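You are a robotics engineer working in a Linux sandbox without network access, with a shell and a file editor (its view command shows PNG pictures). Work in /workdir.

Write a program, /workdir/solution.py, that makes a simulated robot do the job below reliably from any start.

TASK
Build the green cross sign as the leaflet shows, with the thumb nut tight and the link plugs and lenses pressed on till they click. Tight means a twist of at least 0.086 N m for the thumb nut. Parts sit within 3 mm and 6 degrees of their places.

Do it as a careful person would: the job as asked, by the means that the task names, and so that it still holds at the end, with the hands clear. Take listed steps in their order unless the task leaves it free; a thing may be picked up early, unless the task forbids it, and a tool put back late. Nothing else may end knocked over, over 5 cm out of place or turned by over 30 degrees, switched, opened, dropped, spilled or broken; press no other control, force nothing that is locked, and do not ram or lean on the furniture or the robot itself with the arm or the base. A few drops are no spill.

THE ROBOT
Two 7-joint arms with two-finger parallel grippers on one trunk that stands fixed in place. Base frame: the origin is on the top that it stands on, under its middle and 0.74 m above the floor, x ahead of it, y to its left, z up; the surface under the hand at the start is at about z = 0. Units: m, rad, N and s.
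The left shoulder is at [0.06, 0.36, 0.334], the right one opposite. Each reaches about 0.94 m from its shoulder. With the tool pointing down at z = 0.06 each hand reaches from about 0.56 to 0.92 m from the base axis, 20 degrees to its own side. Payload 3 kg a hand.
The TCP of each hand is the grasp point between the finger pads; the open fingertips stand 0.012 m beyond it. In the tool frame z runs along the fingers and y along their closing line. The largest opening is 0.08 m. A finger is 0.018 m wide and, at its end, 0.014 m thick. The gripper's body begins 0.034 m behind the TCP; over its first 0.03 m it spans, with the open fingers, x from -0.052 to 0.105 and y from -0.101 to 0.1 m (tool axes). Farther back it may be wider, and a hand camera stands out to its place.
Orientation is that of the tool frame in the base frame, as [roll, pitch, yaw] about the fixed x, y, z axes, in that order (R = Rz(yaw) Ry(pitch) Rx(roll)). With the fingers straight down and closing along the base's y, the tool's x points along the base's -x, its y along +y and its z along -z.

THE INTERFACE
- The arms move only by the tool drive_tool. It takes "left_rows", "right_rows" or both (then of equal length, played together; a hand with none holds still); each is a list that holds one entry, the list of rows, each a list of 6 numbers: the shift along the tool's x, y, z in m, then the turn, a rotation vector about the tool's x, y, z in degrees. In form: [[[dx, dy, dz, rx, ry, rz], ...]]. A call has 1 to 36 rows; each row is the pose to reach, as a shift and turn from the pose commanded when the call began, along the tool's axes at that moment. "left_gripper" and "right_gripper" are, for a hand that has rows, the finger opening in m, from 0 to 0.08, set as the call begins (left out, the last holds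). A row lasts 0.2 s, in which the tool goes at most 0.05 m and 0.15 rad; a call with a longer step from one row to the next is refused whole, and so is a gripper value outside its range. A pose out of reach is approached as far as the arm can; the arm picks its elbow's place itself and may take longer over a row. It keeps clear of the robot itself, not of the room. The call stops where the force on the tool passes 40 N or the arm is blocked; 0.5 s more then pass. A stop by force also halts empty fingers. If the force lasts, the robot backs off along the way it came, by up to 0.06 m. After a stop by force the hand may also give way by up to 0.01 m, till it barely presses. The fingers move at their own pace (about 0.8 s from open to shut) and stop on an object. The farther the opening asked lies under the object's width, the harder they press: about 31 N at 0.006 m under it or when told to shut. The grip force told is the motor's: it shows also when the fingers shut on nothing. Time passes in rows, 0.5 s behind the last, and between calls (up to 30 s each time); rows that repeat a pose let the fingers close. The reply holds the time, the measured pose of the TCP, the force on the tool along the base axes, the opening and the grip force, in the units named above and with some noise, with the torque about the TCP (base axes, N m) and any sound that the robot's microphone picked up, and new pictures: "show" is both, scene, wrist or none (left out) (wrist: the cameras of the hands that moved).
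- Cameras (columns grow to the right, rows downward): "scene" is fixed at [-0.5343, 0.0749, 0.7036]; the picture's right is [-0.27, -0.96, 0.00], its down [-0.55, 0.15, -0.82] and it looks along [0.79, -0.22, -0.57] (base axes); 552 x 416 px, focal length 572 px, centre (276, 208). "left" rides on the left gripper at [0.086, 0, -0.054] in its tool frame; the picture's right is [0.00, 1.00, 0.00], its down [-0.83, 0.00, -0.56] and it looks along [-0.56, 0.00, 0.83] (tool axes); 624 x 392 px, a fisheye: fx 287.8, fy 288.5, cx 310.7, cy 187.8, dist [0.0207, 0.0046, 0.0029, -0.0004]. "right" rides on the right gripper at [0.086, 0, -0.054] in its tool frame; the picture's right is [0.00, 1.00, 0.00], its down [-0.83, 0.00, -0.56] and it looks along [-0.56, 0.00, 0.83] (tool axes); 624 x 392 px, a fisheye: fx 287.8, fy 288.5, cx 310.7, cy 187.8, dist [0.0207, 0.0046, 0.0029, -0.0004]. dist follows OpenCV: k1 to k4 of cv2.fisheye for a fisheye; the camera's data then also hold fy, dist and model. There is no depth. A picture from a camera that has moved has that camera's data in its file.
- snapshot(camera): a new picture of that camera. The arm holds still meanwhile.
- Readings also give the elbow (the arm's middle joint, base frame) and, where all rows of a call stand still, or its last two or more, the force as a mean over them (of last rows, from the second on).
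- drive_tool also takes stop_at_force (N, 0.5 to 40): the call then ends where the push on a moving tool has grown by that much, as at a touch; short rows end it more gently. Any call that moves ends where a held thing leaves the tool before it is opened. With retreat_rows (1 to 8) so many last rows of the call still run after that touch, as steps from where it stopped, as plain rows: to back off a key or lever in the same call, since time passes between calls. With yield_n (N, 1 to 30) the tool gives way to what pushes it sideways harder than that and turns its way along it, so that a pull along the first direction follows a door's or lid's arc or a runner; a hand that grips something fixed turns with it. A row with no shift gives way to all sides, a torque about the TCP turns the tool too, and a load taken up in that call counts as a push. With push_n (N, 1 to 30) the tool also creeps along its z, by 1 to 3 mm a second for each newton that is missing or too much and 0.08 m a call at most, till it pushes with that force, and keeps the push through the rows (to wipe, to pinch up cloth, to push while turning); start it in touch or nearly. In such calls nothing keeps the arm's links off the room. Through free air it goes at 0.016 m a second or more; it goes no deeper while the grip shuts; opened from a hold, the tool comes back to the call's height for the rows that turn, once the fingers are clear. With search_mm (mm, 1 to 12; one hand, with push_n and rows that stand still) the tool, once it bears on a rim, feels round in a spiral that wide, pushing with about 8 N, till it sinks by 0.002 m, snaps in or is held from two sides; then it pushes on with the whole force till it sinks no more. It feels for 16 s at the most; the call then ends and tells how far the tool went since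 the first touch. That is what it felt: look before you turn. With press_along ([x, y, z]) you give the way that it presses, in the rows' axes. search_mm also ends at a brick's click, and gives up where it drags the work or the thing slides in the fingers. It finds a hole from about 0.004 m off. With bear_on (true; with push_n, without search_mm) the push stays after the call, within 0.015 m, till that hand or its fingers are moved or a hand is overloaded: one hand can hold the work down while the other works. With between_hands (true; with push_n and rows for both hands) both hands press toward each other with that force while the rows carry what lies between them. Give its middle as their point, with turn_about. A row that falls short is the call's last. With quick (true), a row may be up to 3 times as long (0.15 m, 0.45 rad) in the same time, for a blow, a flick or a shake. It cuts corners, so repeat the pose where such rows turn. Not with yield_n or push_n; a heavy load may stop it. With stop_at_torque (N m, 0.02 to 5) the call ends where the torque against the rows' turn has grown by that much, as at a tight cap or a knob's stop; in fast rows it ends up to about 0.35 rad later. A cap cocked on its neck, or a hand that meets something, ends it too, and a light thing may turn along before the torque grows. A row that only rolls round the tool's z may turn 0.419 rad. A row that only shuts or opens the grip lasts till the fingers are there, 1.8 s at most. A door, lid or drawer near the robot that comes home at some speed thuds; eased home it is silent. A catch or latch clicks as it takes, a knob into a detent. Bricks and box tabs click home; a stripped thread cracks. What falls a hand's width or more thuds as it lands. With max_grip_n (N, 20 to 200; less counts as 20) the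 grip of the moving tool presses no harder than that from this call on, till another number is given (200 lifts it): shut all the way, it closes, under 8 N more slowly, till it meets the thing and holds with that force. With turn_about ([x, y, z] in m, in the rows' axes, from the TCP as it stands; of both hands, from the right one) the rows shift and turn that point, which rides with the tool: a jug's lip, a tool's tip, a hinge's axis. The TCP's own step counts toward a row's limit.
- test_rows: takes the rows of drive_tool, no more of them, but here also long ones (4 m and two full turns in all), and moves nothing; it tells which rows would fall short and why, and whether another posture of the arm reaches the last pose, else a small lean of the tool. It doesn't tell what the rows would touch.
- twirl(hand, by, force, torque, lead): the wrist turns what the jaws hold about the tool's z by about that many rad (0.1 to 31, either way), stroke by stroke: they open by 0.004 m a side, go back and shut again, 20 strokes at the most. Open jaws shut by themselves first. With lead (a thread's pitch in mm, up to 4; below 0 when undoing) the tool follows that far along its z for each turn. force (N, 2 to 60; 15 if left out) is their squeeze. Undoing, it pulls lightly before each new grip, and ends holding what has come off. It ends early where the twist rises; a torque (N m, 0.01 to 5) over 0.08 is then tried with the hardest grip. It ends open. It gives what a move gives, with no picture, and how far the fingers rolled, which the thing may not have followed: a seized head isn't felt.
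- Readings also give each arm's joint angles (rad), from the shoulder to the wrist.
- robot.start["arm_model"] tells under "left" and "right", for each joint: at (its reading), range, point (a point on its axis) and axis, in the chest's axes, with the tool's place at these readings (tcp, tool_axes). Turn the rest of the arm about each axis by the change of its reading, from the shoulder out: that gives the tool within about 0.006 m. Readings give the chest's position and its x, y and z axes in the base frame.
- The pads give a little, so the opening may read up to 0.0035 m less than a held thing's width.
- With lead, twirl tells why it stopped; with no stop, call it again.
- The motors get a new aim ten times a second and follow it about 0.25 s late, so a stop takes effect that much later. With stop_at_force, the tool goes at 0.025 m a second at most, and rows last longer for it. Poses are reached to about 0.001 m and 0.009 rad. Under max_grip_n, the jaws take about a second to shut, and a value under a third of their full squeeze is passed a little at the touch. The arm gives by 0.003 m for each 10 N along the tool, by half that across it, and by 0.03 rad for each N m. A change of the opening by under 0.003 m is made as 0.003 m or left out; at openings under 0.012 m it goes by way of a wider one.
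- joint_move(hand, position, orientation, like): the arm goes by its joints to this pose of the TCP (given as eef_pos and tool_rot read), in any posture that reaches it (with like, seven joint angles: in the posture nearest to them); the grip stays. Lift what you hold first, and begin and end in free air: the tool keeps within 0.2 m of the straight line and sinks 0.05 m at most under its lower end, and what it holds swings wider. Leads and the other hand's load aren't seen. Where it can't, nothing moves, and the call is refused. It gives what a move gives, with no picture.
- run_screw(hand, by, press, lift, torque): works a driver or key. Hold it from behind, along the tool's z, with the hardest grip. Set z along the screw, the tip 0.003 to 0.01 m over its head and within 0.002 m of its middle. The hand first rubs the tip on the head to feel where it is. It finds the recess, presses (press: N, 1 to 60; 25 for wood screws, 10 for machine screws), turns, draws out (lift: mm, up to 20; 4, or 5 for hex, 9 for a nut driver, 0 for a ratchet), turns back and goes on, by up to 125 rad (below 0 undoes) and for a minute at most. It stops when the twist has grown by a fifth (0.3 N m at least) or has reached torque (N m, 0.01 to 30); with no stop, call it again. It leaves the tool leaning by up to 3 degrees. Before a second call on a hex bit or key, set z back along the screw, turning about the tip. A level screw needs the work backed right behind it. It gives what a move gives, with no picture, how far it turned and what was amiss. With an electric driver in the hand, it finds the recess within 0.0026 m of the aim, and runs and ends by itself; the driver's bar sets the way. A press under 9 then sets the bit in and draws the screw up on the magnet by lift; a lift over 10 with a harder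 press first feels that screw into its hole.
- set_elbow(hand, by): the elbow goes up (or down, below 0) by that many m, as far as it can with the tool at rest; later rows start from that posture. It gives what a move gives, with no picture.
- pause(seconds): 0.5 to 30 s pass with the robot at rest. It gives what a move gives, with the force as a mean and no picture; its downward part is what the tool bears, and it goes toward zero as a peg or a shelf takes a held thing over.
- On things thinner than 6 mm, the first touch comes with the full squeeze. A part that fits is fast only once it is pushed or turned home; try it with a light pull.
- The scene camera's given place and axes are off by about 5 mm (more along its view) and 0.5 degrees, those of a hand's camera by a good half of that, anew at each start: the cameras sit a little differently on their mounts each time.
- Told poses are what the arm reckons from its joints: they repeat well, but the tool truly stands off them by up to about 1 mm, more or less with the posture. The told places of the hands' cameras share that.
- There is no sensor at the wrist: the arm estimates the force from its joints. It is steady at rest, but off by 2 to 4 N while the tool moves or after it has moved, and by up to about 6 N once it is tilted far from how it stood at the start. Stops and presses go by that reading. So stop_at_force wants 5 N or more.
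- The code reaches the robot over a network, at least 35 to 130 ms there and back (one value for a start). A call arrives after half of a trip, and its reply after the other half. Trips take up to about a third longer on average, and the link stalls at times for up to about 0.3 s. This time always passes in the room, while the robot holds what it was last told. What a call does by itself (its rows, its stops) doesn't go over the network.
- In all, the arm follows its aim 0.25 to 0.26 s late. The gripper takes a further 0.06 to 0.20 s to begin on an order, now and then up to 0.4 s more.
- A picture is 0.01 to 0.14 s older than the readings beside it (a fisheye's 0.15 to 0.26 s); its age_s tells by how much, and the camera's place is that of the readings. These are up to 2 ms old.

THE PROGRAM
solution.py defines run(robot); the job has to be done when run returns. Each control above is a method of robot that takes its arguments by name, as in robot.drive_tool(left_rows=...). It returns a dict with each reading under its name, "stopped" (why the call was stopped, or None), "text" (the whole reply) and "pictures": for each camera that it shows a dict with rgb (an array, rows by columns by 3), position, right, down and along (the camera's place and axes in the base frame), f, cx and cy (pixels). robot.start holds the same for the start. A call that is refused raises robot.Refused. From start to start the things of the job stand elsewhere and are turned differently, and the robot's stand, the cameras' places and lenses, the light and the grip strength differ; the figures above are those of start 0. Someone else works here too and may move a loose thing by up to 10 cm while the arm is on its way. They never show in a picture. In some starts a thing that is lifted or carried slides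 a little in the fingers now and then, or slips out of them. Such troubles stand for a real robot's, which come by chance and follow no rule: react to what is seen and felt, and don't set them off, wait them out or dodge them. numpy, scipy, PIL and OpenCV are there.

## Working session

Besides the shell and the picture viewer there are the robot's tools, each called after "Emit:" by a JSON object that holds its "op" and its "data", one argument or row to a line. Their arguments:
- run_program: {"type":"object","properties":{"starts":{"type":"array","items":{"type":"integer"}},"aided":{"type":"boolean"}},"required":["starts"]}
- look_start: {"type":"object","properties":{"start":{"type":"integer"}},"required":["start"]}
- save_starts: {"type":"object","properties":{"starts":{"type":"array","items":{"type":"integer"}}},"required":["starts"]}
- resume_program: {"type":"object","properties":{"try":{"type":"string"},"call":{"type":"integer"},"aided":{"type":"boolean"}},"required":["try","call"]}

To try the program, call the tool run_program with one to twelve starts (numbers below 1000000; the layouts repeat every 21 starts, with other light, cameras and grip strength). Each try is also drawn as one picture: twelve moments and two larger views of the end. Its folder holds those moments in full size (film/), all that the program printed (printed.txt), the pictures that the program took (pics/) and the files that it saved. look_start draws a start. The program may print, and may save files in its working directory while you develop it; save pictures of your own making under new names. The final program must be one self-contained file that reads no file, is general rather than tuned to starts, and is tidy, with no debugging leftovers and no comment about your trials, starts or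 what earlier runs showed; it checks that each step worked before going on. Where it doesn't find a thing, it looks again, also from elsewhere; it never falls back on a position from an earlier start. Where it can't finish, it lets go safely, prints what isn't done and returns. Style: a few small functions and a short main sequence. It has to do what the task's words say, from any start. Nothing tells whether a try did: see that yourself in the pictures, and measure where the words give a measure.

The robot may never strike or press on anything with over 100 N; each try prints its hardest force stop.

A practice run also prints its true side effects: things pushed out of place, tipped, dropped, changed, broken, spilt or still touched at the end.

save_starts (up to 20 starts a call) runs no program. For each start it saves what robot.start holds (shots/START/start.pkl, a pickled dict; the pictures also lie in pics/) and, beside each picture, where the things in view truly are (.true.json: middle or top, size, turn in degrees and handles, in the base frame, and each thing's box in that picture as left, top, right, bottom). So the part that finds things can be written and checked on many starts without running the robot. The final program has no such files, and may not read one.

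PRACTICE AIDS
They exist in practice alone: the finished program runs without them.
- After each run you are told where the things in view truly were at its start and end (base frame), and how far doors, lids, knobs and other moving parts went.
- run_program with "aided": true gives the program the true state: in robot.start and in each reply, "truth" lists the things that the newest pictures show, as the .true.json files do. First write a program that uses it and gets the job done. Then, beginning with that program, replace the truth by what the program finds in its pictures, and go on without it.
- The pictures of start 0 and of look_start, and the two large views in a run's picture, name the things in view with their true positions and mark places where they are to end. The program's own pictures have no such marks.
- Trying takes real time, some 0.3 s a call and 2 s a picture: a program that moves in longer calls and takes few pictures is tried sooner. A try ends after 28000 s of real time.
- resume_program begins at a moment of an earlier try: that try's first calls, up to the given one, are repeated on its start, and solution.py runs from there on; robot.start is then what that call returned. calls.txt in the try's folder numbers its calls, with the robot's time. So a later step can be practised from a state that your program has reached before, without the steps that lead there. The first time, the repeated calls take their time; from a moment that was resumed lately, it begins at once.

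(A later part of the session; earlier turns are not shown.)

```bash
cd /workdir && cat src/e_bench.py src/f_cell.py
```

```text
# ---------------------------------------------------------------- what stands where

SLIDING, TUMBLING = (8, 8, 0.01, 0.01, 0.01, 15), (8, 8, 8, 10, 10, 15)


def ways_to_lie(kind, extent):
    """The different turns in which a thing of this kind takes up that extent."""
    ways = []
    for way in CUBE_TURNS:
        known = any(np.allclose(way @ same, other) for same in quarter_turns(min(kind.symmetry, 4)) for other in ways)
        if np.allclose(abs(way[:3, :3]) @ kind.size, extent, atol=2.5 * MM) and not known:
            ways.append(way)
    return ways


def resting(kind, way):
    """The pose of a thing that lies on the ground in this way."""
    return shift(z=abs(way[2, :3]) @ kind.size / 2) @ way


def flips_left(kind, pose):
    """How often a part that lies like this has to be tipped over before it can be taken for fitting."""
    return FLIPS_FROM_END_SIDE_BACK[kind][abs(pose[2, :3]).argmax()] * bool(pose[2, 2] < abs(pose[2, :2]).max())


def squared(pose, direction):
    """The pose turned about its middle till one of its faces looks in that direction."""
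    face = max([*pose[:3, :3].T, *-pose[:3, :3].T], key=lambda normal: normal @ direction)
    return to_pose(np.r_[pose[:3, 3], Rotation.align_vectors([direction], [face])[0].as_rotvec()]) @ shift(*-pose[:3, 3]) @ pose


class Bench:
    """All that is known of the things on the table."""

    def __init__(self):
        self.base = self.leaflet = self.block = self.rack = None
        self.fixtures, self.parts = [(shift(0.8, 0, 0.14), (1, 2, 0.28))], []

    def boxes(self, but=None):
        return self.fixtures + [box for part in self.parts if part is not but for box in part.boxes]

    def floor(self, points):
        """The height of what a part lies on at these points."""
        decks = [(self.base, BOARD.size)] + [(self.base @ quarter @ shift(z=11 * MM), (0.218, 0.047, 8 * MM))
                                             for quarter in quarter_turns()[:2]]
        decks += [(self.block, PLUG_BLOCK.size)] * (self.block is not None)
        return np.max([(abs(apply(inv(pose), points)[..., :2]) < np.array(size[:2]) / 2).all(-1) * (pose[2, 3] + size[2] / 2)
                       for pose, size in decks], 0)

    def settled(self, kind, pose):
        """The pose in which a part comes to rest that is let go like this."""
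        way = squared(shift(*-pose[:3, 3]) @ pose, (0, 0, 1))
        return shift(*pose[:2, 3], self.floor(pose[None, :3, 3])[0]) @ resting(kind, way)

    def find_fixtures(self, views):
        grid = ground_grid((0.42, -0.22), 0.54, 3 * MM)
        anything, level = ground_map(views, "any", grid, [0.01]), (10, 10, 0.01, 0.01, 0.01, 3)

        def best(kind, feet, lift):
            poses = [fit(views, kind, foot @ lift, level) for foot, _ in feet]
            votes = [sum(agreement(view, kind, pose)[1] for view in views) for pose in poses]
            return poses[np.argmax(votes)] if poses else None

        if self.base is None:
            bars = [(0, 0, 0.232, 0.062), (0, 0, 0.062, 0.232)]
            self.base = best(BOARD, matches(ground_map(views, "grey", grid, [0.016]), grid, bars, (0, 0, *BOARD.size[:2]),
                                            np.arange(0, 90, 3) * DEG, 0.45), shift(z=6 * MM))
        self.leaflet = best(LEAFLET, matches(anything, grid, [(0, 0.04, 0.42, 0.08)], (0, 0.0325, 0.46, 0.095),
                                             np.arange(-150, -9, 3) * DEG, 0.45), ON_ITS_STAND)
        self.block = best(PLUG_BLOCK, matches(anything, grid, [(0, 0, 0.052, 0.144)], (0, 0, 0.072, 0.164),
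                                              np.arange(0, 180, 5) * DEG, 0.4), shift(z=6 * MM))
        if self.base is None or self.leaflet is None:
            raise Setback("the base and the leaflet are not both in sight")
        edges_on_top = np.mean([ground_map([view], "light", grid, RACK.size[2:]) for view in views if view.eye[2] > 0.3], 0)
        self.rack = best(RACK, matches(edges_on_top, grid, [(0, y, 0.226, 0.009) for y in (-0.022, 0.022)],
                                       (0, 0, 0.25, 0.08), np.arange(-180, 0, 1.5) * DEG, 0.06), shift(z=RACK.size[2] / 2))
        self.list_fixtures()

    def list_fixtures(self):
        prop = self.leaflet @ inv(ON_ITS_STAND) @ shift(0, 0.17, 0.13), (0.42, 0.05, 0.26)
        stud = self.base @ shift(z=0.022), (0.006, 0.006, 0.032)
        self.fixtures = [(self.base, BOARD.size), (self.leaflet, LEAFLET.size), prop, stud]
        for quarter in quarter_turns():
            self.fixtures += [(self.base @ quarter @ shift(0.065, 0, 0.004), (0.13, 0.062, 0.012)),
                              (self.base @ quarter @ shift(0.055, 0, 0.009), (0.11, 0.047, 0.012)),
                              (self.base @ quarter @ shift(0.0785, 0, 0.015), (0.043, 0.005, 0.018))]
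        self.fixtures += [(self.block, PLUG_BLOCK.size)] * (self.block is not None)
        if self.rack is not None:
            self.fixtures += [(self.rack @ shift(0, 0.025), RACK.size + [0, 0.05, 0.004]),
                              (self.rack @ shift(0, 0, -0.025), (0.172, 0.096, 0.032)),
                              (self.rack @ shift(0, 0.1, -0.025), (0.34, 0.2, 0.032))]

    def gaps(self, balls, but=None):
        """How far each ball is from the table and from all that stands on it."""
        flat = balls.reshape(-1, 4)
        low, high = (flat[:, :3] - flat[:, 3:]).min(0), (flat[:, :3] + flat[:, 3:]).max(0)
        near = [(pose, size) for pose, size in self.boxes(but)
                if norm(pose[:3, 3].clip(low, high) - pose[:3, 3]) < 0.8 * max(size) + 0.03]
        gaps = [flat[:, 2] - flat[:, 3]] + [gap_to_box(flat, box) for box in near]
        return np.min(gaps, 0).reshape(balls.shape[:-1])

    def loose(self, kind):
        return [part for part in self.parts if part.kind is kind and not part.fitted]

    def wanted(self, kind):
        return KIT[kind] - sum(part.kind is kind and part.fitted for part in self.parts)

    def free_seats(self, newcomer):
        radius, height = np.array(SEATS[kind := newcomer.kind]) * MM
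        seats = [self.base @ quarter @ shift(radius, 0, height) for quarter in quarter_turns()[:KIT[kind]]]
        taken = [part.place for part in self.parts if part.fitted and part.kind is kind]
        taken += [point for part in self.loose(kind) if part is not newcomer for point in apply(part.pose, part.kind.body)]
        return [seat for seat in seats if all(gap_to_box(np.insert(np.reshape(taken, (-1, 3)), 3, 0, 1), (seat, kind.size)) > 0)]

    def lying(self, view, kind, extent, foot):
        """The part of this kind that agrees best with the picture where something of that extent stands."""
        boxes = self.fixtures + [part.boxes[0] for part in self.parts if part.fitted]
        ways = [way for way in ways_to_lie(kind, extent)
                if (way[2, 2] < 1 or foot[2, 3] > 0.01 if kind is PLUG else way[2, 2] == 1)]
        poses = [fit([view], kind, foot @ resting(kind, way), SLIDING, boxes, reaches=(5, 2)) for way in ways]
        verdicts = [agreement(view, kind, pose, boxes) for pose in poses]
        votes = [votes + 2 * way[2, 2] + sum(old.lead for old in self.loose(kind) if old.lies_at(pose))
                 for (_, votes, _), way, pose in zip(verdicts, ways, poses)]
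        match, _, share = verdicts[chosen := np.argmax(votes)]
        return Part(kind, poses[chosen], match * min(1, share / 0.7), view.remoteness(foot), np.ptp(sorted(votes)[-2:]))

    def spot(self, view, kind, extent):
        """The parts of this kind that the view shows lying with that extent."""
        height, tint, found = view.eye[2], kind.shapes[0][0], []
        grid = ground_grid(view.eye + 0.8 * height * view.pose[:3, 2], 0.06 + height, max(1.8 * MM, min(extent[:2]) / 14))
        grid[..., 2] = self.floor(grid)
        top = ground_map([view], kind.mark, grid, [extent[2]])
        ground = np.minimum(top, ground_map([view], tint, grid, [0.2 * extent[2]]) + 0.4 * (kind is MODULE))
        ground = ndimage.grey_closing(ground, 1 if tint == "green" else 5)
        yaws = np.arange(0, 90 if extent[0] == extent[1] else 180, 6) * DEG
        for foot, score in matches(ground, grid, [(0, 0, *extent[:2])], (0, 0, *extent[:2] + 0.012), yaws, 0.25):
            if view.sees(foot[None, :3, 3] + [0, 0, extent[2]], self.fixtures)[0]:
                found.append(self.lying(view, kind, extent, foot))
                found[-1].match = np.sqrt(found[-1].match * score)
        return found

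    def notice(self, view):
        """Brings the list of loose parts up to date with a picture."""
        found = [part for kind in KIT if self.wanted(kind) for part in self.spot(view, kind, kind.size) if part.match > 0.44]
        for old in [part for part in self.parts if not part.fitted]:
            again = next((new for new in found if new.kind is old.kind and norm(new.place - old.place) < 8 * MM), None)
            again = not old.tumbled and again
            if again and again.lies_at(old.pose) and again.seen_from * old.match > 1.2 * old.seen_from * again.match:
                again.match, old.lead = 0, again.lead
            elif again or not self.wanted(old.kind):
                old.match = 0
            elif view.remoteness(old.pose) < min(1.2 * old.seen_from, AFAR):
                pose = fit([view], old.kind, old.pose, SLIDING, self.boxes(old), reaches=(10, 5, 2))
                match, _, share = agreement(view, old.kind, pose, self.boxes(old))
                if share > 0.7:
                    old.pose, old.match = pose, min(old.match, match) * (match > 0.35)
        candidates, self.parts = sorted(self.parts + found, key=lambda part: -part.credit), []
        for part in candidates:
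            core = np.array([[*part.place, 0.3 * min(part.kind.size)]])
            if part.fitted or part.match and all(gap_to_box(core, other.boxes[0]) > 0 for other in self.parts):
                self.parts.append(part)

    def unexplained(self, view, kind):
        """The picture as 1 where it has this kind's tint, -1 where not, and 0 where a known thing accounts for the tint."""
        tint = kind.shapes[0][0]
        alike = [part.boxes[0] for part in self.parts if part.kind.shapes[0][0] == tint or tint not in ("green", "red")]
        room = np.ones_like(view.free)
        for pose, size in alike + [box for box in self.fixtures if box[1][2] > 0.03]:
            pixels = view.project(apply(pose, LATTICE[::7] * (np.array(size) + 3 * MM)))
            if len(pixels := pixels[norm(pixels - view.centre) < 1.3 * view.focal[0]]):
                cv2.fillConvexPoly(room, cv2.convexHull(pixels.astype(np.int32)), 0)
        return np.minimum(2 * view.tints[kind.mark] - 1, room)

    def traces(self, views, kind, centre, half):
        """The places within that square where the views show the tint of this kind and no known thing, the plainest first."""
        thickness, cell = min(kind.size), max(3 * MM, min(kind.size) / 8)
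        grid = ground_grid(centre, half, cell)
        grid[..., 2] = self.floor(grid) + thickness / 2
        grid = grid[:, :, None] + np.outer(np.arange(0, 0.05, 2 * cell), [0, 0, 1])
        total, count = 0, 1
        for view in views:
            seen = view.sees(grid)
            total, count = total + seen * sample(self.unexplained(view, kind), view.project(grid)), count + seen
        filled = np.maximum(total / count, 0)
        core, around = [ndimage.gaussian_filter(filled, (width / cell, width / cell, 0.5)) for width in (kind.size[1] / 3, kind.size[0] / 2)]
        scores = (core - around) * (1 - 4 * grid[..., 2])
        points, scores, places = grid[scores > 0.03], scores[scores > 0.03], []
        scores *= self.gaps(np.insert(points, 3, 0, 1)) > 0 if len(points) else 0
        while scores.any() and len(places) < 3:
            places.append(points[scores.argmax()])
            scores[norm((points - places[-1])[:, :2]) < 0.02 + kind.size[0] / 2] = 0
        return places

    def identify(self, views, kind, place):
        """The part of this kind that lies about there, whichever way up."""
        boxes = [box for box in self.boxes() if gap_to_box(np.array([[*place, 0.1]]), box) < 0]

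        def judged(shape, pose, spread, reaches=(5, 3, 2)):
            pose = fit(views, shape, pose, spread, boxes, reaches=reaches)
            match, votes, share = np.transpose([agreement(view, shape, pose, boxes) for view in views])
            gap = self.gaps(np.insert(apply(pose, kind.body[::7]), 3, 0, 1)).min()
            merit = votes.sum() * (1.15 if spread is SLIDING else 1) / (1 + min(1, (gap / 0.008) ** 2))
            return merit, match @ share / (share.sum() + 0.1), spread, pose

        def best(verdicts, count):
            return sorted(verdicts, key=lambda verdict: -verdict[0])[:count]

        plain, foot = replace(kind, shapes=kind.shapes[:3 if kind is MODULE else 1]), shift(*place[:2], self.floor(place[None])[0])
        starts = [foot @ yaw @ resting(kind, way) @ shift(along) for way in (np.eye(4), turn("x", np.pi / 2), turn("y", np.pi / 2))
                  for yaw in quarter_turns(16)[:8] for along in {0, 0.4 * np.ptp(kind.size[:2]), -0.4 * np.ptp(kind.size[:2])}]
        flat = best([judged(plain, start, SLIDING, (20, 12, 6, 3)) for start in starts], 6)
        starts = [shift(z=lift) @ pose for *_, pose in flat for lift in (0.002, 0.012, 0.03)]
        starts += [to_pose(np.r_[place, vector]) for vector in Rotation.random(30, 0).as_rotvec()]
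        leaning = best([judged(plain, start, TUMBLING, (24, 16, 10, 6, 3)) for start in starts], 4)
        leaning = best([judged(plain, pose, TUMBLING, (14, 10, 6, 3)) for *_, pose in leaning], 2)
        fine = best([judged(kind, pose @ way, spread) for *_, spread, pose in flat[:2] + leaning
                     for way in ways_to_lie(kind, kind.size)], None)
        votes, match, spread, pose = fine[0]
        if kind is NUT:
            pose = max((pose @ end @ same for end in (DOWN, np.eye(4)) for same in quarter_turns(72)), key=lambda twin: twin[2, 0] + twin[2, 2])
        part = Part(kind, pose, match * (votes > 0), tumbled=spread is TUMBLING or flips_left(kind, pose) > 0)
        part.lead = votes - max([0] + [others for others, *_, pose in fine if not part.lies_at(pose)])
        return part


# ---------------------------------------------------------------- moving without touching anything

PARKING = {"left": shift(0.45, 0.37, 0.58) @ DOWN, "right": shift(0.36, -0.63, 0.55) @ turn("z", -0.7) @ DOWN}
FENCE_BEHIND, FENCE_LEFT = -0.125, 0.535


class Cell:
    """Both arms, and all that is known of the things round them."""

    def __init__(self, robot):
        self.robot = robot
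        self.arms = self.left, self.right = Arm(robot, "left"), Arm(robot, "right")
        self.bench = Bench()
        self.trunk = np.vstack([MAST + [0, 0, 0, 3 * MM], *[arm.shapes[0] for arm in self.arms],
                                *[rod((*arm.points[0, :2], 0.065), (*arm.points[0, :2], 0.1), 0.102) for arm in self.arms]])
        self.failures, self.dice = [], np.random.default_rng(0)
        self.rests = {arm: arm.solve(PARKING[arm.side], arm.seeds(PARKING[arm.side])[22:23])[0][0] for arm in self.arms}

    def other(self, arm):
        return self.right if arm is self.left else self.left

    def hiding_balls(self, arm):
        """The parts of the robot that may be in the way of this arm's camera."""
        own, other = [one.balls(one.posture, hand_balls(one.width)) for one in (arm, self.other(arm))]
        return np.vstack([MAST, *[link[0] for link in own[:4] + own[7:] + other]])

    def slack(self, arm, postures, hand=None, other_posture=None, hand_margin=None):
        """For each posture and each sort of obstacle, how much more room the arm has than it needs."""
        links, other = arm.balls(postures, hand), self.other(arm)
        others = other.balls(other.posture) if other_posture is None else other.balls(other_posture, PALM)
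        shoulder, limb, wrist, lower, moving = [np.concatenate(links[a:b], 1) for a, b in ((1, 3), (3, 7), (5, 7), (5, 8), (3, 8))]
        standing = np.vstack([self.trunk, *[link[0] for link in others]])
        folded = norm(lower[:, :, None, :3] - shoulder[:, None, :, :3]) - lower[:, :, None, 3] - shoulder[:, None, :, 3]
        gaps = [gap_to_balls(links[7], standing) - 2 * MM, gap_to_balls(limb, standing) - 9 * MM,
                gap_to_balls(wrist, np.concatenate(others[1:3], 1)[0]) - 26 * MM, folded.min(2) - 5 * MM,
                self.bench.gaps(limb) - 15 * MM, 0.4 * (2.8 + 0.2 * (postures[:, 4:5] + 1.45) ** 2 - postures[:, 3:4]),
                moving[..., 0] - moving[..., 3] - FENCE_BEHIND, FENCE_LEFT - moving[..., 1] - moving[..., 3]]
        if hand_margin is not None:
            gaps.append(self.bench.gaps(links[7]) - hand_margin)
        return np.transpose([gap.min(1) for gap in gaps])

    def posture_for(self, arm, poses, hand=None, other_posture=None, hand_margin=None):
        """The best posture at the first of the poses from which the arm can follow all of them, and its cost."""
        postures, chain, costs = arm.seeds(poses[-1]), [], 0
        if not 0.19 < norm((poses[-1] @ shift(z=-0.207))[:3, 3] - arm.points[0]) < 0.8:
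            return None, np.inf
        for pose in poses[::-1]:
            postures, reached = arm.solve(pose, postures)
            to_limit = np.minimum(postures - arm.limits[:, 0], arm.limits[:, 1] - postures).min(1)
            agility = np.linalg.svd(arm.jacobian(postures)[1], compute_uv=False)[:, -1]
            strain = np.clip([(0.25 - to_limit) / 0.1, (0.09 - agility) / 0.02], 0, None).sum(0)
            keep = reached & (agility > 0.03) & (to_limit > (0.115 if pose is poses[0] else 0.06))
            strain += 0.5 * abs(postures[:, 2]) + 0.2 * abs(postures[:, 4])
            costs = np.maximum(costs, strain + 0.3 * bool(arm.part) * norm((postures - arm.posture)[:, 2:5]))[keep]
            chain, postures = [link[keep] for link in chain + [postures]], postures[keep]
            if not keep.any():
                return None, np.inf
        best, distinct = (None, np.inf), np.unique((postures / 0.4).round(), axis=0, return_index=True)[1]
        for i in sorted(distinct, key=costs.__getitem__)[:8]:
            if costs[i] < best[1] - 0.3:
                slack = self.slack(arm, np.array([link[i] for link in chain]), hand, other_posture, hand_margin).min()
                if slack > 0 and (cost := costs[i] + max(0, 1.5 - slack / 0.01)) < best[1]:
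                    best = postures[i], cost
        return best

    def waypoints(self, arm, ends, count):
        """Postures above, round and between the two ends."""
        dice, places = self.dice, arm.jacobian(ends)[0][:, :3, 3]
        shares = dice.dirichlet([0.4, 0.4], count)
        poses = arm.jacobian(shares @ ends + dice.normal(0, 0.3, (count, 7)) * dice.random((count, 1)) ** 2)[0]
        poses[:, :3, 3] = shares @ places + dice.uniform((-1, -1, 0), (1, 1, 2), (count, 3)) * dice.uniform(0.01, 0.18, (count, 1))
        postures, reached = arm.solve(poses, shares @ ends + dice.normal(0, 0.15, (count, 7)))
        return postures[reached].clip(*(arm.limits + [0.12, -0.12]).T)

    def route(self, arm, goal, count, longest_leg):
        """The postures by way of which the arm gets to the goal through free air, or none.

        Next to an end that has less room than it should, the way may be as tight as that end.
        """
        ends = np.array([arm.posture, goal])
        at_ends = self.slack(arm, ends, hand_margin=0.025) - 3 * MM

        def free(postures):
            needed = (at_ends + 0.015 * cdist(postures, ends)[..., None]).min(1).clip(None, 3 * MM)
            return (self.slack(arm, postures, hand_margin=0.025) > needed).all(1)

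        nodes = np.vstack([ends, *[batch[free(batch)] for batch in np.array_split(self.waypoints(arm, ends, count), 8)]])
        heights = arm.jacobian(nodes)[0][:, 2:3, 3] * bool(arm.part)
        spans, checked = cdist(nodes, nodes), set()
        lengths = (spans + 0.8 + 10 * heights) * (spans < longest_leg)
        while len(checked) < count:
            before, path = dijkstra(lengths, indices=0, return_predecessors=True)[1], [1]
            if before[1] < 0:
                break
            while path[0]:
                path.insert(0, before[path[0]])
            unchecked = [leg for leg in zip(path, path[1:]) if leg not in checked]
            if not unchecked:
                return list(nodes[path])
            for a, b in unchecked:
                checked.add((a, b))
                between = np.linspace(nodes[a], nodes[b], int(norm(nodes[a] - nodes[b]) / 0.05) + 3)
                if not (free(between[1::5]).all() and free(between).all()):
                    lengths[a, b] = lengths[b, a] = 0
        return []

    def travel(self, arm, pose, posture=None):
        """Takes the hand to the pose through free air."""
        if posture is None:
            posture = self.posture_for(arm, [pose], hand_margin=0.02)[0]
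        for effort in ((100, 99), (250, 2.2), (600, 1.4)) * (posture is not None):
            stops = self.route(arm, posture, *effort)
            if stops and all(map(arm.swing, stops, stops[1:])) or near(arm.pose, pose, 6 * MM, 3 * DEG):
                return
        raise Setback(f"the {arm.side} arm finds no free way to {pose[:3, 3].round(2)}")

    def parked(self, arm):
        return near(arm.aim, PARKING[arm.side], 0.02, 0.02)

    def park(self, arm):
        if not self.parked(arm):
            self.travel(arm, PARKING[arm.side], self.rests[arm])
```

```bash
cd /workdir && cat src/g_plan.py
```

```text
# ---------------------------------------------------------------- choosing how a part gets to its seat

@dataclass
class Reach:
    """The way of an arm to a tool pose: by its joints to the first pose of the path, then along the path."""
    arm: Arm
    path: list
    posture: np.ndarray
    opening: float
    cost: float
    part: Part = None
    lenience: float = 0.0


def cheapest(options, good_enough=1.0):
    """The cheapest of the options that exist. The search is the sooner content, the more of them it has seen."""
    best = None
    for count, option in enumerate(filter(None, options)):
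        best = option if best is None or option.cost < best.cost else best
        if best.cost < good_enough + 0.5 * count:
            break
    return best


def followed_by(way, next_step, extra=0.0):
    """The way with the cost of the next step added, or None unless both exist."""
    onward = way and next_step()
    return onward and replace(way, cost=way.cost + onward.cost / 2 + extra)


def pinched(kind, grip):
    """The grip once the fingers have pushed the part to their middle, and its width between them."""
    body = apply(grip, kind.body)
    between = body[(abs(body[:, 0]) < 0.0095) & (body[:, 2] < 0.013), 1]
    low, high = (between.min(), between.max()) if len(between) else (0, 0)
    return shift(y=-(low + high) / 2) @ grip, high - low


def manners(tilts, rolls=(0,), skews=(0,), ends=(0,), sweeps=(0,)):
    """Manners to grasp with their costs, the plainest first.

    The hand leans about its closing line (tilt) or across it (roll) or is skewed, all in degrees; it goes a share of
    the way to an end of the part; or it stands aside, so that one finger sweeps the part in.
    """
    return sorted((abs(tilt) / 20 + abs(roll) / 6 + abs(skew) / 8 + 0.6 * bool(end) + 3 * abs(sweep) + risk,
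                   tilt, roll, skew, end, sweep, spare)
                  for tilt, roll, skew, end, sweep in itertools.product(tilts, rolls, skews, ends, sweeps)
                  for spare, risk in ((14 * MM, 0), (5 * MM, 1))[bool(sweep):])


TO_FIT = manners((0, -20))
TO_TIP = manners((42, 50, 57, -26, -40), ends=(0, 0.4, -0.4, 1, -1))
TO_FREE = manners((0, 20, -20, -26, 32, 42, 50, 57), (0, 14, -14, 25, -25), (0, 11, -11, 22, -22),
                  (0, 0.4, -0.4, 1, -1), (0, 0.5, -0.5, 1, -1))


def grasps(kind, pose, choice):
    """Ways to take a part from above in the manners of that choice: cost, tool pose and opening."""
    standing_nut = kind is NUT and abs(pose[2, 2]) > 0.8
    ways = [way for way in CUBE_TURNS if (pose @ way)[2, 2] > 0.57]
    ways = [ways[0] @ way for way in quarter_turns(24)] if standing_nut else ways
    for (cost, tilt, roll, skew, end, sweep, spare), way in itertools.product(choice, ways):
        length, width, height = kind.size if standing_nut else abs(way[:3, :3].T) @ kind.size
        in_notch = kind is SQUARE_LENS and way[2, 2] < 0 and abs(end) < 1
        if width > 0.072 or in_notch or roll and height < 0.02 or skew and standing_nut:
            continue
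        hand, along = turn("yxz", np.array([tilt, roll, skew]) * DEG) @ DOWN, end * max(length / 2 - 0.01, 5 * MM)
        tips = apply(hand, solid((18, width / MM, 0), (0, 0, 12)))[:, 2].reshape(2, 2).min(0)
        on_rim = kind is SQUARE_LENS or kind is LONG_LENS and way[2, 1]
        depth = (8 if tilt > 50 and height < 0.02 else 11 if roll or on_rim else 18) * MM
        z = max(1.5 * MM - height / 2 - tips.min(), height / 2 - depth - tips.max())
        if height / 2 - z - tips.max() > 4 * MM and abs(along) + width / 2 * abs(np.sin(skew * DEG)) < length / 2 + 4 * MM:
            grip, width = pinched(kind, inv(way @ shift(along - 4 * MM * hand[0, 2], -4 * MM * hand[1, 2], z) @ hand))
            opening = min(width + spare, 0.08)
            aside = sweep * (0.08 - opening) / 2
            yield cost, pose @ inv(grip) @ shift(y=aside), opening + 2 * abs(aside)


class Planner:
    """Plans for one part. A grip is the pose of the part in the frame of the tool that holds it."""

    def __init__(self, cell, part, lenience=0.0):
        self.cell, self.bench, self.part, self.kind = cell, cell.bench, part, part.kind
        self.lenience, self.known = lenience, {}

    def recall(self, work, *facts):
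        key = (work.__name__, *[(np.round(f, 4) + 0).tobytes() if isinstance(f, np.ndarray) else f for f in facts])
            self.known[key] = work(*facts)

    def approach(self, tool, opening, place):
        """The hand's path to a tool pose at which the part lies at that place and how tight it is, or None."""
        hand, own = hand_balls(opening), [] if self.kind is NUT else Part(self.kind, place).boxes
        leaning = tool[2, 2] > -0.9
        raised = shift(z=0.015 + (not leaning) * abs(place[2, :3]) @ self.kind.size) @ tool
        path = [raised @ shift(z=-0.045 if leaning else -0.03), raised, tool]
        closing = np.vstack([hand_balls(width) for width in np.linspace(opening, pinched(self.kind, inv(tool) @ place)[1], 3)])
        for poses in [tool], [path[0], *line(tool, raised, 0.01)]:
            swept = moved(np.array(poses), hand)
            needed = np.where(np.arange(len(hand)) < len(PALM), 3 * MM, 0.7 * MM) - self.lenience
            if ((to_trunk := gap_to_balls(swept, self.cell.trunk) + 2 * self.lenience) < needed).any():
                return None
            gaps = np.min([to_trunk, self.bench.gaps(swept, self.part), *[gap_to_box(swept, box) for box in own]], 0)
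            if (gaps < needed).any():
                return None
        if self.bench.gaps(moved(tool, closing), self.part).min() > -self.lenience:
            beside_fingers = self.bench.gaps(moved(shift(z=4 * MM) @ tool, hand[len(PALM):]), self.part).min()
            return path, max(0, 2 - gaps[:, :len(PALM)].min() / 0.008, 2.5 - beside_fingers / 0.002)

    def reach(self, arm, tool, opening, place):
        """The way of this arm to such a tool pose, or None."""
        path, tight = self.recall(self.approach, tool, opening, place) or (None, 0)
        if path:
            posture, cost = self.cell.posture_for(arm, path[::2], hand_balls(opening), self.cell.rests[self.cell.other(arm)])
            cost += tight + 4 * sum(other is arm and near(tool, failed, 0.012, 12 * DEG) for other, failed in self.cell.failures)
            return None if posture is None else Reach(arm, path, posture, opening, cost, self.part, self.lenience)

    def fitting(self, arm, grip, lean=8 * DEG):
        """The way to a free seat with the part held like this, or None."""
        if -grip[2, 2] < np.cos(lean) or norm(inv(grip)[:2, 3]) > 0.012:
            return None
        places = [seat @ same for seat in self.bench.free_seats(self.part) for same in quarter_turns(min(self.kind.symmetry, 4))]
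        opening = pinched(self.kind, grip)[1] + 6 * MM
        return cheapest(self.recall(self.reach, arm, place @ inv(grip), opening, place) for place in places)

    def passes(self, giver, grip):
        """Ways of both arms to hand over a part that is not held from its top, so that the other hand can fit it."""
        taker = self.cell.other(giver)
        if grip[2, 2] < -0.5 or abs(grip[1, 0]) < 0.9:
            return
        giving = hand_balls(min(pinched(self.kind, grip)[1] + 8 * MM, 0.08))
        for tool in [tool for cost, tool, _ in grasps(self.kind, np.eye(4), TO_FIT) if cost == 0 and abs(tool[1, 1]) > 0.9]:
            opening, beside = self.kind.size[1] + 0.012, grip @ tool
            if gap_to_balls(moved(beside, hand_balls(opening)), giving).min() < 4 * MM - self.lenience \
                    or not (onward := self.recall(self.fitting, taker, inv(tool))):
                continue
            for pose in self.meetings(giver, beside):
                posture, cost = self.cell.posture_for(giver, [pose, pose @ shift(z=-0.06)], giving, self.cell.rests[taker])
                path = [pose @ beside @ shift(z=-0.05), pose @ beside]
                if posture is None or self.bench.gaps(moved(np.array([pose, *path]), giving)).min() < 0.03:
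                    continue
                other, more = self.cell.posture_for(taker, path, hand_balls(opening), posture)
                if other is not None:
                    yield Pass(Reach(giver, [pose], posture, 0, cost), Reach(taker, path, other, opening, more),
                               cost + more + onward.cost)

    def meetings(self, giver, beside):
        """Poses of the giving hand at which both hands point down toward each other, each from its own side."""
        across, up = unit(np.array([0, 0, 1]) - beside[:3, 2]), -unit(np.array([0.001, 0, 1]) + beside[:3, 2])
        for pitch, place in itertools.product((0, 10, -10), ((0.355, -0.06, 0.11), (0.3, -0.05, 0.18))):
            frame, pose = turn("x", pitch * DEG), shift(*place)
            way = frame[:3, 1] * (1 if giver is self.cell.right else -1)
            pose[:3, :3] = Rotation.align_vectors([way, frame[:3, 2]], [across, up])[0].as_matrix()
            yield pose

    @cached_property
    def stages(self):
        """Roomy places on the corners of the board and round it, where the part can be put down, with their costs."""
        spots = [(0.088, 0.088, 6 * MM)] + [(0.215, side, -6 * MM) for side in (0, -0.08, 0.08)]
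        stages = [self.bench.base @ quarter @ shift(*spot) for spot in spots for quarter in quarter_turns()]
        balls = np.array([[*stage[:3, 3], norm(self.kind.size) / 2] for stage in stages])
        room = np.min([gap_to_box(balls, box) for box in self.bench.boxes(self.part)[1:]], 0)
        costs = np.maximum(0, 2.5 - room / 0.01) + (balls[:, 2] < 6 * MM)
        return [(stages[i], costs[i]) for i in np.argsort(costs)[:6] if room[i] > 3 * MM]

    def finishing(self, arm, grip):
        return self.recall(self.fitting, arm, grip) or cheapest(self.passes(arm, grip), 2)

    def lyings(self, grip, flips):
        """How the part can be set on the ground from this grip so that it needs that many more flips, with the costs.

        It may be let go leaning a little, and then rocks flat.
        """
        faces = {tuple(way[2, :3]): way for way in CUBE_TURNS if flips_left(self.kind, way) == flips}
        for lean, way in itertools.product((0, 7, -7, 14, -14), faces.values()):
            turned = way @ inv(grip) @ turn("y", lean * DEG) @ grip
            lying = resting(self.kind, shift(*-turned[:3, 3]) @ turned)
            tool, needs_lean = lying @ inv(grip), -0.9 < (way @ inv(grip))[2, 2]
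            palm = moved(tool, PALM)
            if (palm[:, 2] - palm[:, 3]).min() > -8 * MM and (needs_lean or not lean) and tool[2, 2] <= (way @ inv(grip))[2, 2] + 1e-6:
                yield lying, abs(lean) / 7

    def laying(self, arm, grip, flips):
        """The way to put the part down so that it needs that many more flips and can be taken on, or None."""
        def options():
            for (lying, cost), eighth, (stage, tight) in itertools.product(self.lyings(grip, flips), quarter_turns(8), self.stages):
                opening = min(pinched(self.kind, grip)[1] + 0.01 + 0.03 * abs((lying @ inv(grip))[2, 1]), 0.08)
                place = stage @ eighth @ lying
                yield followed_by(self.recall(self.reach, arm, place @ inv(grip), opening, place),
                                  lambda: self.recall(self.taking, self.bench.settled(self.kind, place)), cost + tight)

        return cheapest(options(), 4 + 3 * flips)

    def picking(self, place, choice, then, *aims):
        """The way to take the part from that place such that the next step is possible, or None."""
        return cheapest((followed_by(self.recall(self.reach, arm, tool, opening, place),
                                     lambda: self.recall(then, arm, pinched(self.kind, inv(tool) @ place)[0], *aims), cost)
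                         for cost, tool, opening in grasps(self.kind, place, choice) for arm in self.cell.arms),
                        2 if choice is TO_FIT else 5)

    def taking(self, place):
        """The way to take the part from that place to fit it, or else to tip it over, or None."""
        flips = flips_left(self.kind, place)
        return self.picking(place, TO_FIT, self.finishing) or flips and self.picking(place, TO_TIP, self.laying, flips - 1)

    def freeing(self, place):
        """The way to take the part from that place to where there is more room, or None."""
        return self.picking(place, TO_FREE, self.laying, flips_left(self.kind, place))


@dataclass
class Pass:
    giver: Reach
    taker: Reach
    cost: float
```

```bash
cd /workdir && cat src/h_skills.py src/dev.py
```

```text
# ---------------------------------------------------------------- looking about

OUTLOOKS = {"left": [(0.5, 0.2, -30), (0.25, 0.13, -75)],
            "right": [(0.66, -0.3, 0), (0.42, -0.52, -15), (0.28, -0.56, -130), (0.2, -0.06, 110), (0.42, -0.15, 35)]}


def look(cell, arm):
    arm.drive([arm.aim])
    return View(arm, cell.robot.snapshot(camera=arm.side)["pictures"][arm.side], cell.hiding_balls(arm))


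def look_from(cell, arm, poses):
    """The views from those of the poses that the hand gets to."""
    cell.park(cell.other(arm))
    for pose in poses:
        with suppress(Setback):
            cell.travel(arm, pose)
            yield look(cell, arm)


def overview(cell, height=0.33, swivel=0):
    for arm in cell.arms:
        yield from look_from(cell, arm, [shift(x, y, height) @ turn("yz", [15 * DEG, (heading + swivel) * DEG]) @ DOWN
                                         for x, y, heading in OUTLOOKS[arm.side]])


def circle(cell, place):
    """Views of a place from up to four sides."""
    views = {}
    for height, arm in itertools.product((0.17, 0.3), sorted(cell.arms, key=cell.parked)):
        for eighth in 0, 2, 4, 6, 1, 3, 5, 7:
            pose = shift(*place[:2], height) @ turn("z", eighth * np.pi / 4) @ shift(-0.25 * height) @ DOWN
            untaken = all((eighth + side) % 8 not in views for side in (-1, 0, 1))
            if untaken and cell.posture_for(arm, [pose], None, cell.rests[cell.other(arm)], 0.025)[0] is not None:
                views.update(zip([eighth], look_from(cell, arm, [pose])))
        if len(views) > 2:
            break
    return list(views.values())


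def survey(cell):
    """Finds the base and what stands round it, how the cameras sit on the hands, and the loose parts."""
    bench = cell.bench
    for arm in cell.arms:
        arm.move(shift(z=max(0, 0.36 - arm.pose[2, 3])) @ arm.pose)
    views = list(overview(cell))
    bench.find_fixtures(views)
    above = shift(*bench.base[:2, 3], 0.15)
    for arm, headings in (cell.right, (120, -50)), (cell.left, (-150, 20)):
        views += look_from(cell, arm, [above @ turn("z", heading * DEG) @ shift(0.025) @ DOWN for heading in headings])
    bench.base = calibrate(cell.arms, views, bench.base)
    bench.find_fixtures(views)
    for view in views:
        bench.notice(view)


def track_down(cell, kind, views, centre, half):
    """Looks closely at the traces that the views show of a part which may lie any way up, till it is found."""
    for place in cell.bench.traces(views, kind, centre, half) if views else []:
        close_views = views if half < 0.3 and norm((place - centre)[:2]) < 0.06 else circle(cell, place)
        if close_views and (part := cell.bench.identify(close_views, kind, place)).match > 0.42:
            note("found", kind.name, part.place, part.pose[2, :3], part.match, part.lead, part.tumbled)
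            cell.bench.parts.append(part)
            return


def search(cell, kind, attempt):
    """Looks from more and more places till as many parts of this kind are known as are still wanted."""
    busy, views = [arm for arm in cell.arms if not cell.parked(arm)], []
    sights = itertools.chain(*[look_from(cell, arm, [shift(z=0.25 - arm.aim[2, 3]) @ arm.aim]) for arm in busy],
                             overview(cell, (0.25, 0.33)[attempt % 2], (0, 30, -30)[attempt % 3]))
    while len(cell.bench.loose(kind)) < cell.bench.wanted(kind):
        if not (view := next(sights, None)):
            return track_down(cell, kind, views, cell.bench.base[:3, 3], 0.42)
        cell.bench.notice(view)
        views.append(view)


# ---------------------------------------------------------------- handling

@contextmanager
def visit(cell, way):
    """Brings the hand to the start of its way, and back there once the work is done or has failed."""
    arm = way.arm
    cell.failures.append((arm, way.path[-1]))
    if arm.part is None:
        arm.set_fingers(way.opening)
    cell.travel(arm, start := way.path[0], way.posture)
    try:
        yield
        cell.failures.pop()
    finally:
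        if not near(arm.aim, start, 5 * MM, 3 * DEG):
            if arm.part is None and arm.width < way.opening - 2 * MM:
                arm.set_fingers(way.opening)
            for raised in way.path[1:-1]:
                arm.move(shift(z=max(0, raised[2, 3] - arm.aim[2, 3])) @ arm.aim, 0.015)
            arm.move(way.path[0], 0.015)


def lower(arm, pose, stride, force=7):
    """Goes gently toward the pose, and tells how far the hand stays short of it."""
    poses = line(arm.aim, pose, stride)
    for first in range(0, len(poses), 36):
        if arm.drive(poses[first:first + 36], stop_at_force=force)["stopped"]:
            break
    return norm(arm.pose[:3, 3] - pose[:3, 3])


def descend(cell, way, part, place, grip):
    """Aims the way anew, at the part at this place in this grip, and goes down it; tells how far the hand stays short."""
    aimed = Planner(cell, part, way.lenience + MM).reach(way.arm, place @ inv(grip), way.opening, place)
    if not aimed:
        raise Setback(f"there is less room round the {part.kind.name} than it seemed")
    way.path = aimed.path
    if lower(way.arm, way.path[1], 5 * MM) > 3 * MM:
        raise Setback(f"something is in the way of the {way.arm.side} hand")
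    return lower(way.arm, way.path[2], 2 * MM if way.arm.part else 4 * MM)


def find_again(cell, arm, part):
    """The part as a new picture shows it."""
    expected, part.seen_from = part.pose, AFAR
    cell.bench.notice(look(cell, arm))
    for seen in cell.bench.loose(part.kind):
        if seen.lies_at(expected):
            seen.pose = seen.turned_like(expected)
            note("seen", part.kind.name, step_between(expected, seen.pose), seen.match, seen.lead)
            return seen
    raise Setback(f"the {part.kind.name} does not lie as it seemed to")


def shut_on(arm, part):
    grip, width = pinched(part.kind, inv(arm.pose) @ part.pose)
    arm.set_fingers(0)
    if not part.kind.size[abs(grip[1, :3]).argmax()] - 5 * MM < arm.width < width + 3 * MM:
        raise Mishap(f"the fingers did not shut on the {part.kind.name}", part.kind, part.place)
    arm.part, arm.grip = part, grip


def square_on(kind, grip):
    return kind is NUT or abs(grip[1, :3]).max() > 0.995


def likely_grips(kind, grip):
    """The grip as it was, and as it may be once the part has slid or has been squared by the pads."""
    yield grip
    for start in [grip] + [pinched(kind, squared(grip, (0, 1, 0)))[0]] * (not square_on(kind, grip)):
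        for x, z, pitch in itertools.product((0, -7, 7), (0, -4, 6), (0, -12, 12)):
            yield shift(x * MM, 0, z * MM) @ turn("y", pitch * DEG) @ start


def seen_grip(view, part, tool, grip):
    """How the part sits in the hand by the picture, and how well the picture bears that out."""
    kind, best = part.kind, (-np.inf, 0, grip)
    for start in likely_grips(kind, grip):
        spread = (0.6, 0.3, 0.8, 0.1, 2, 0.1) if square_on(kind, start) else (2, 2, 2, 4, 4, 6)
        for end, lead in zip(quarter_turns(2 if kind is LONG_LENS else 1), (0, part.lead + 5)):
            pose = fit([view], kind, tool @ start @ end, spread, axes=tool[:3, :3], reaches=(16, 8, 4, 2))
            match, votes, _ = agreement(view, kind, pose)
            slid_mm = norm(step_between(tool @ grip @ end, pose) / [MM, MM, MM, 2 * DEG, 2 * DEG, 2 * DEG])
            merit = votes - lead - slid_mm * (1 + 0.025 * abs(votes))
            best = max(best, (merit, match, inv(tool) @ pose), key=lambda verdict: verdict[0])
        if best[1] > 0.5 and near(best[2], grip, 2 * MM, 3 * DEG):
            break
    return pinched(kind, best[2])[0], best[1]


def check_grip(cell, arm):
    view, before = look(cell, arm), arm.grip
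    arm.grip, match = seen_grip(view, arm.part, arm.pose, arm.grip)
    note("grip", arm.part.kind.name, step_between(np.eye(4), arm.grip @ inv(before)), (match, 0))


def let_go(cell, arm, opening):
    arm.part.pose, arm.part.seen_from = arm.pose @ arm.grip, AFAR
    cell.bench.parts.append(arm.part)
    arm.part = None
    arm.set_fingers(opening)


def pick_up(cell, way, part):
    arm, grip = way.arm, inv(way.path[-1]) @ part.pose
    cell.park(cell.other(arm))
    with visit(cell, way):
        part = find_again(cell, arm, part)
        short = descend(cell, way, part, part.pose, grip)
        cell.bench.parts.remove(part)
        if short > 2 * MM:
            raise Mishap(f"the fingers met something on their way to the {part.kind.name}", part.kind, part.place)
        shut_on(arm, part)
        look(cell, arm)
    check_grip(cell, arm)


def put_down(cell, way):
    arm, part, place = way.arm, way.arm.part, way.path[-1] @ way.arm.grip
    cell.park(cell.other(arm))
    with visit(cell, way):
        check_grip(cell, arm)
        short = descend(cell, way, part, place, arm.grip)
        note("laid", short, flips_left(part.kind, place))
        let_go(cell, arm, way.opening)
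        part.pose, part.tumbled = cell.bench.settled(part.kind, place), flips_left(part.kind, place) > 0
    if part.misfits:
        cell.bench.parts.remove(part)
        raise Mishap(f"the {part.kind.name} did not sit in the hand as it seemed to", part.kind, part.place)


def hand_over(cell, passing):
    giver, taker = passing.giver.arm, passing.taker.arm
    part, grip = giver.part, inv(passing.taker.path[-1]) @ passing.giver.path[0] @ giver.grip
    cell.park(taker)
    cell.travel(giver, passing.giver.path[0], passing.giver.posture)
    with visit(cell, passing.taker):
        check_grip(cell, giver)
        part.pose = fit([look(cell, taker)], part.kind, giver.pose @ giver.grip, (0.4,) * 6)
        note("passed", step_between(giver.pose @ giver.grip, part.pose))
        taker.move(part.pose @ inv(grip) @ shift(z=-0.025), 0.015)
        if lower(taker, part.pose @ inv(grip), 4 * MM) > 2 * MM:
            raise Setback("the hands met each other")
        shut_on(taker, part)
        giver.part = None
        giver.set_fingers(giver.width + 0.01)
        giver.move(giver.aim @ shift(z=-0.06), 0.015)


def tighten(arm):
    for _ in range(5):
        reply = arm.read(arm.robot.twirl(hand=arm.side, by=25, force=15, torque=0.13, lead=1))
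        arm.aim = arm.pose
        if "twist" in str(reply["stopped"]):
            return True
    return False


def press(arm, force):
    lower(arm, shift(z=-0.028) @ arm.aim, 0.8 * MM, force)


def press_from_above(arm, kind, seat):
    """Presses on the part with the shut fingertips, here and there along it, till it clicks."""
    above = shift(*seat[:3, 3] - arm.aim[:3, 3] + [0, 0, kind.size[2] / 2 + 0.022]) @ arm.aim
    arm.move(shift(z=above[2, 3] - arm.aim[2, 3]) @ arm.aim, 0.01)
    arm.set_fingers(0)
    for outward in 0.25, -0.25, 0, 0.35:
        arm.move(start := shift(*seat[:3, 0] * outward * kind.size[0]) @ above, 0.01)
        press(arm, 32)
        arm.move(start, 0.01)
        note("pressed", outward, arm.clicked)
        if arm.clicked:
            break


def sits_right(cell, view, part, seat):
    boxes = cell.bench.boxes(part)
    poses = [fit([view], part.kind, seat @ way, (3, 3, 0.5, 0.5, 0.5, 3), boxes) for way in ways_to_lie(part.kind, part.kind.size)]
    (match, *_), seen = max(((agreement(view, part.kind, pose, boxes), pose) for pose in poses), key=lambda verdict: verdict[0][1])
    note("seated", step_between(seat, Part(part.kind, seen).turned_like(seat)), (match, 0))
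    return match > 0.35 and near(Part(part.kind, seen).turned_like(seat), seat, 3 * MM, 5 * DEG)


def insert(cell, way):
    arm, part, kind, place = way.arm, way.arm.part, way.arm.part.kind, way.path[-1] @ way.arm.grip
    seat = min(cell.bench.free_seats(part), key=lambda seat: norm((seat - place)[:3, 3]))

    def height():
        return (arm.pose @ arm.grip)[2, 3] - seat[2, 3]

    cell.park(cell.other(arm))
    part.misfits += 1
    with visit(cell, way):
        check_grip(cell, arm)
        arm.clicked = False
        short = descend(cell, way, part, place, arm.grip)
        note("short", short)
        if short > 2.5 * MM:
            arm.drive([arm.aim] * 3, push_n=12, search_mm=1 + 2 * part.misfits)
            note("searched", step_between(way.path[-1], arm.pose))
        if height() > {NUT: 8, PLUG: 6}.get(kind, 4) * MM and not arm.clicked:
            raise Setback(f"the {kind.name} did not go into its seat")
        if kind in CLICKING:
            press(arm, 30)
        tight = kind is NUT and tighten(arm) and height() < 3 * MM
        note("home", step_between(place, arm.pose @ arm.grip))
        let_go(cell, arm, way.opening)
        if kind in CLICKING and not arm.clicked:
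            press_from_above(arm, kind, seat)
        part.fitted = tight or arm.clicked
    if not (sits_right(cell, look(cell, arm), part, seat) and kind in (DRIVER, MODULE, PLUG) or part.fitted):
        cell.bench.parts.remove(part)
        raise Mishap(f"the {kind.name} does not sit right", kind, seat[:3, 3])
    if kind is PLUG and not arm.clicked:
        print("A link plug is pressed home, but its click was not heard.")
    part.pose, part.fitted = seat, True


# ---------------------------------------------------------------- the job

def fetch(cell, kind, attempt):
    """Picks up a part of this kind, first one that lies on the sign; failing that, one that is in the way."""
    search(cell, kind, attempt)
    bench, lenience = cell.bench, min(attempt // 2, 2) * MM
    parts = sorted(bench.loose(kind), key=lambda part: -part.credit)[:bench.wanted(kind)]
    parts.sort(key=lambda part: norm(part.place - bench.base[:3, 3]) - part.match)
    on_board = [part for part in parts if bench.floor(part.place[None])[0]]
    neighbours = [other for other in bench.parts if not other.fitted and other.kind is not kind
                  and any(gap_to_box(np.r_[part.place, kind.size[0] / 2][None], other.boxes[0]) < 0.02 * attempt for part in parts)]
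    steps = [*itertools.product((on_board, parts), (Planner.taking, Planner.freeing)), (neighbours * (attempt > 1), Planner.freeing)]
    for choice, step in steps:
        if way := cheapest((step(Planner(cell, part, lenience), part.pose) for part in choice), 3):
            return pick_up(cell, way, way.part)
    bench.parts = [replace(part, seen_from=AFAR) for part in bench.parts if part not in parts]
    raise Setback(f"no {kind.name} is within reach")


def lay_aside(cell, arm, lenience):
    planner = Planner(cell, arm.part, lenience)
    if not (way := next(filter(None, (planner.laying(arm, arm.grip, flips) for flips in range(3))), None)):
        raise Setback(f"there is no place for the {arm.part.kind.name}")
    put_down(cell, way)


def carry_on(cell, arm, kind, attempt):
    """Takes the held part to its seat, or else to the other hand, or else to where it can be taken anew."""
    due = arm.part.kind is kind and arm.part.misfits < 2
    if way := due and Planner(cell, arm.part, MM).finishing(arm, arm.grip):
        (hand_over if isinstance(way, Pass) else insert)(cell, way)
    else:
        lay_aside(cell, arm, min(1 + attempt // 3, 3) * MM)


def fit_one(cell, kind):
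    wanted, attempt, mishap = cell.bench.wanted(kind), 0, None
    for _ in range(40):
        try:
            if lost := mishap:
                mishap = None
                track_down(cell, lost.kind, circle(cell, lost.place), lost.place, 0.25)
            elif holding := [arm for arm in cell.arms if arm.part]:
                carry_on(cell, holding[0], kind, attempt)
            else:
                fetch(cell, kind, attempt)
        except (Setback, cell.robot.Refused) as setback:
            note("SETBACK", setback)
            mishap = setback if isinstance(setback, Mishap) else None
            if (attempt := attempt + 1) > 11:
                raise Setback(setback) from None
        if cell.bench.wanted(kind) < wanted:
            return
    raise Setback(f"the {kind.name} could not be brought to its seat")


def withdraw(cell):
    """Puts down what the hands still hold and takes them clear."""
    for arm in sorted(cell.arms, key=lambda arm: not arm.part) * 2:
        with suppress(Setback, cell.robot.Refused):
            if arm.part:
                lay_aside(cell, arm, 3 * MM)
            cell.park(arm)


def run(robot):
    cell = Cell(robot)
    try:
        survey(cell)
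        for kind, count in KIT.items():
            for _ in range(count):
                fit_one(cell, kind)
    except Setback as setback:
        missing = ", ".join(f"{kind.name} ({count})" for kind in KIT if (count := cell.bench.wanted(kind)))
        print(f"Stopped because {setback}. Not fitted: {missing}.")
    withdraw(cell)


import pickle, time, io, traceback
CELLS = []
_init = Cell.__init__
def _new(self, robot): _init(self, robot); CELLS.append(self)
Cell.__init__ = _new
def MINE():
    c = CELLS[-1]; b = c.bench; P = lambda p: p and {**vars(p), 'kind': p.kind.name}
    return dict(arms={a.side: (a.mount, P(a.part), a.grip) for a in c.arms}, base=b.base, leaflet=b.leaflet, block=b.block, rack=b.rack, parts=[P(p) for p in b.parts])
LOG = open('log.txt', 'w')
def log(*a):
    print(*[np.round(x, 4).tolist() if isinstance(x, (np.ndarray, float)) else x for x in a], file=LOG, flush=True)
class Spy:
    def __init__(s, robot): s.r = robot; s.n = 0; s.start = robot.start; s.Refused = robot.Refused; s.last = dict(robot.start)
    def __getattr__(s, name):
        def f(**kw):
            s.n += 1
            side = kw.get('hand') or kw.get('camera') or ('left' if 'left_rows' in kw else 'right')
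            short = {k: (np.round(v[0][-1], 4).tolist() + [len(v[0])] if k.endswith('rows') else np.round(v, 3).tolist() if not isinstance(v, str) else v) for k, v in kw.items()}
            try: r = getattr(s.r, name)(**kw)
            except s.Refused as e:
                log('#', s.n, name, short, 'REFUSED', e); raise
            s.last.update(r)
            extra = ' | '.join(l for l in r['text'].split('\n') if not l.startswith(('left_', 'right_', 'chest', 'clock', 'taken', 'left joints', 'right joints')))
            if 'clock' in r and side != 'scene': log('#', s.n, r['clock'], name, short, '->', r[side + '_eef_pos'], 'F', r[side + '_ft_force'], 'M', r[side + '_moment'], 'w', r[side + '_width'], r[side + '_grasp_force'], 'q', r[side + '_joint angles'], r['stopped'], extra)
            else: log('#', s.n, name, short, extra)
            for c, p in r.get('pictures', {}).items():
                with open(f'pics{s.n // 150:02d}.pkl', 'ab') as out: pickle.dump(dict(n=s.n, cam=c, tag=[f.name for f in traceback.extract_stack()[-7:-2]], pic={**p, 'rgb': cv2.imencode('.png', p['rgb'])[1]}, truth=r.get('truth'), mine=MINE(), state={k: v for k, v in s.last.items() if k not in ('pictures', 'text', 'truth')}), out)
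            return r
        return f
def note(*a):
    def f(x):
        if isinstance(x, np.ndarray) and x.shape == (6,): return np.round(x / [MM, MM, MM, DEG, DEG, DEG], 1).tolist()
        if isinstance(x, tuple): return [round(float(v), 2) for v in x]
        return x
    log('>>', *[f(x) for x in a])
_run = run
def run(robot):
    try: _run(Spy(robot))
    except Exception:
        log(traceback.format_exc()); raise
```

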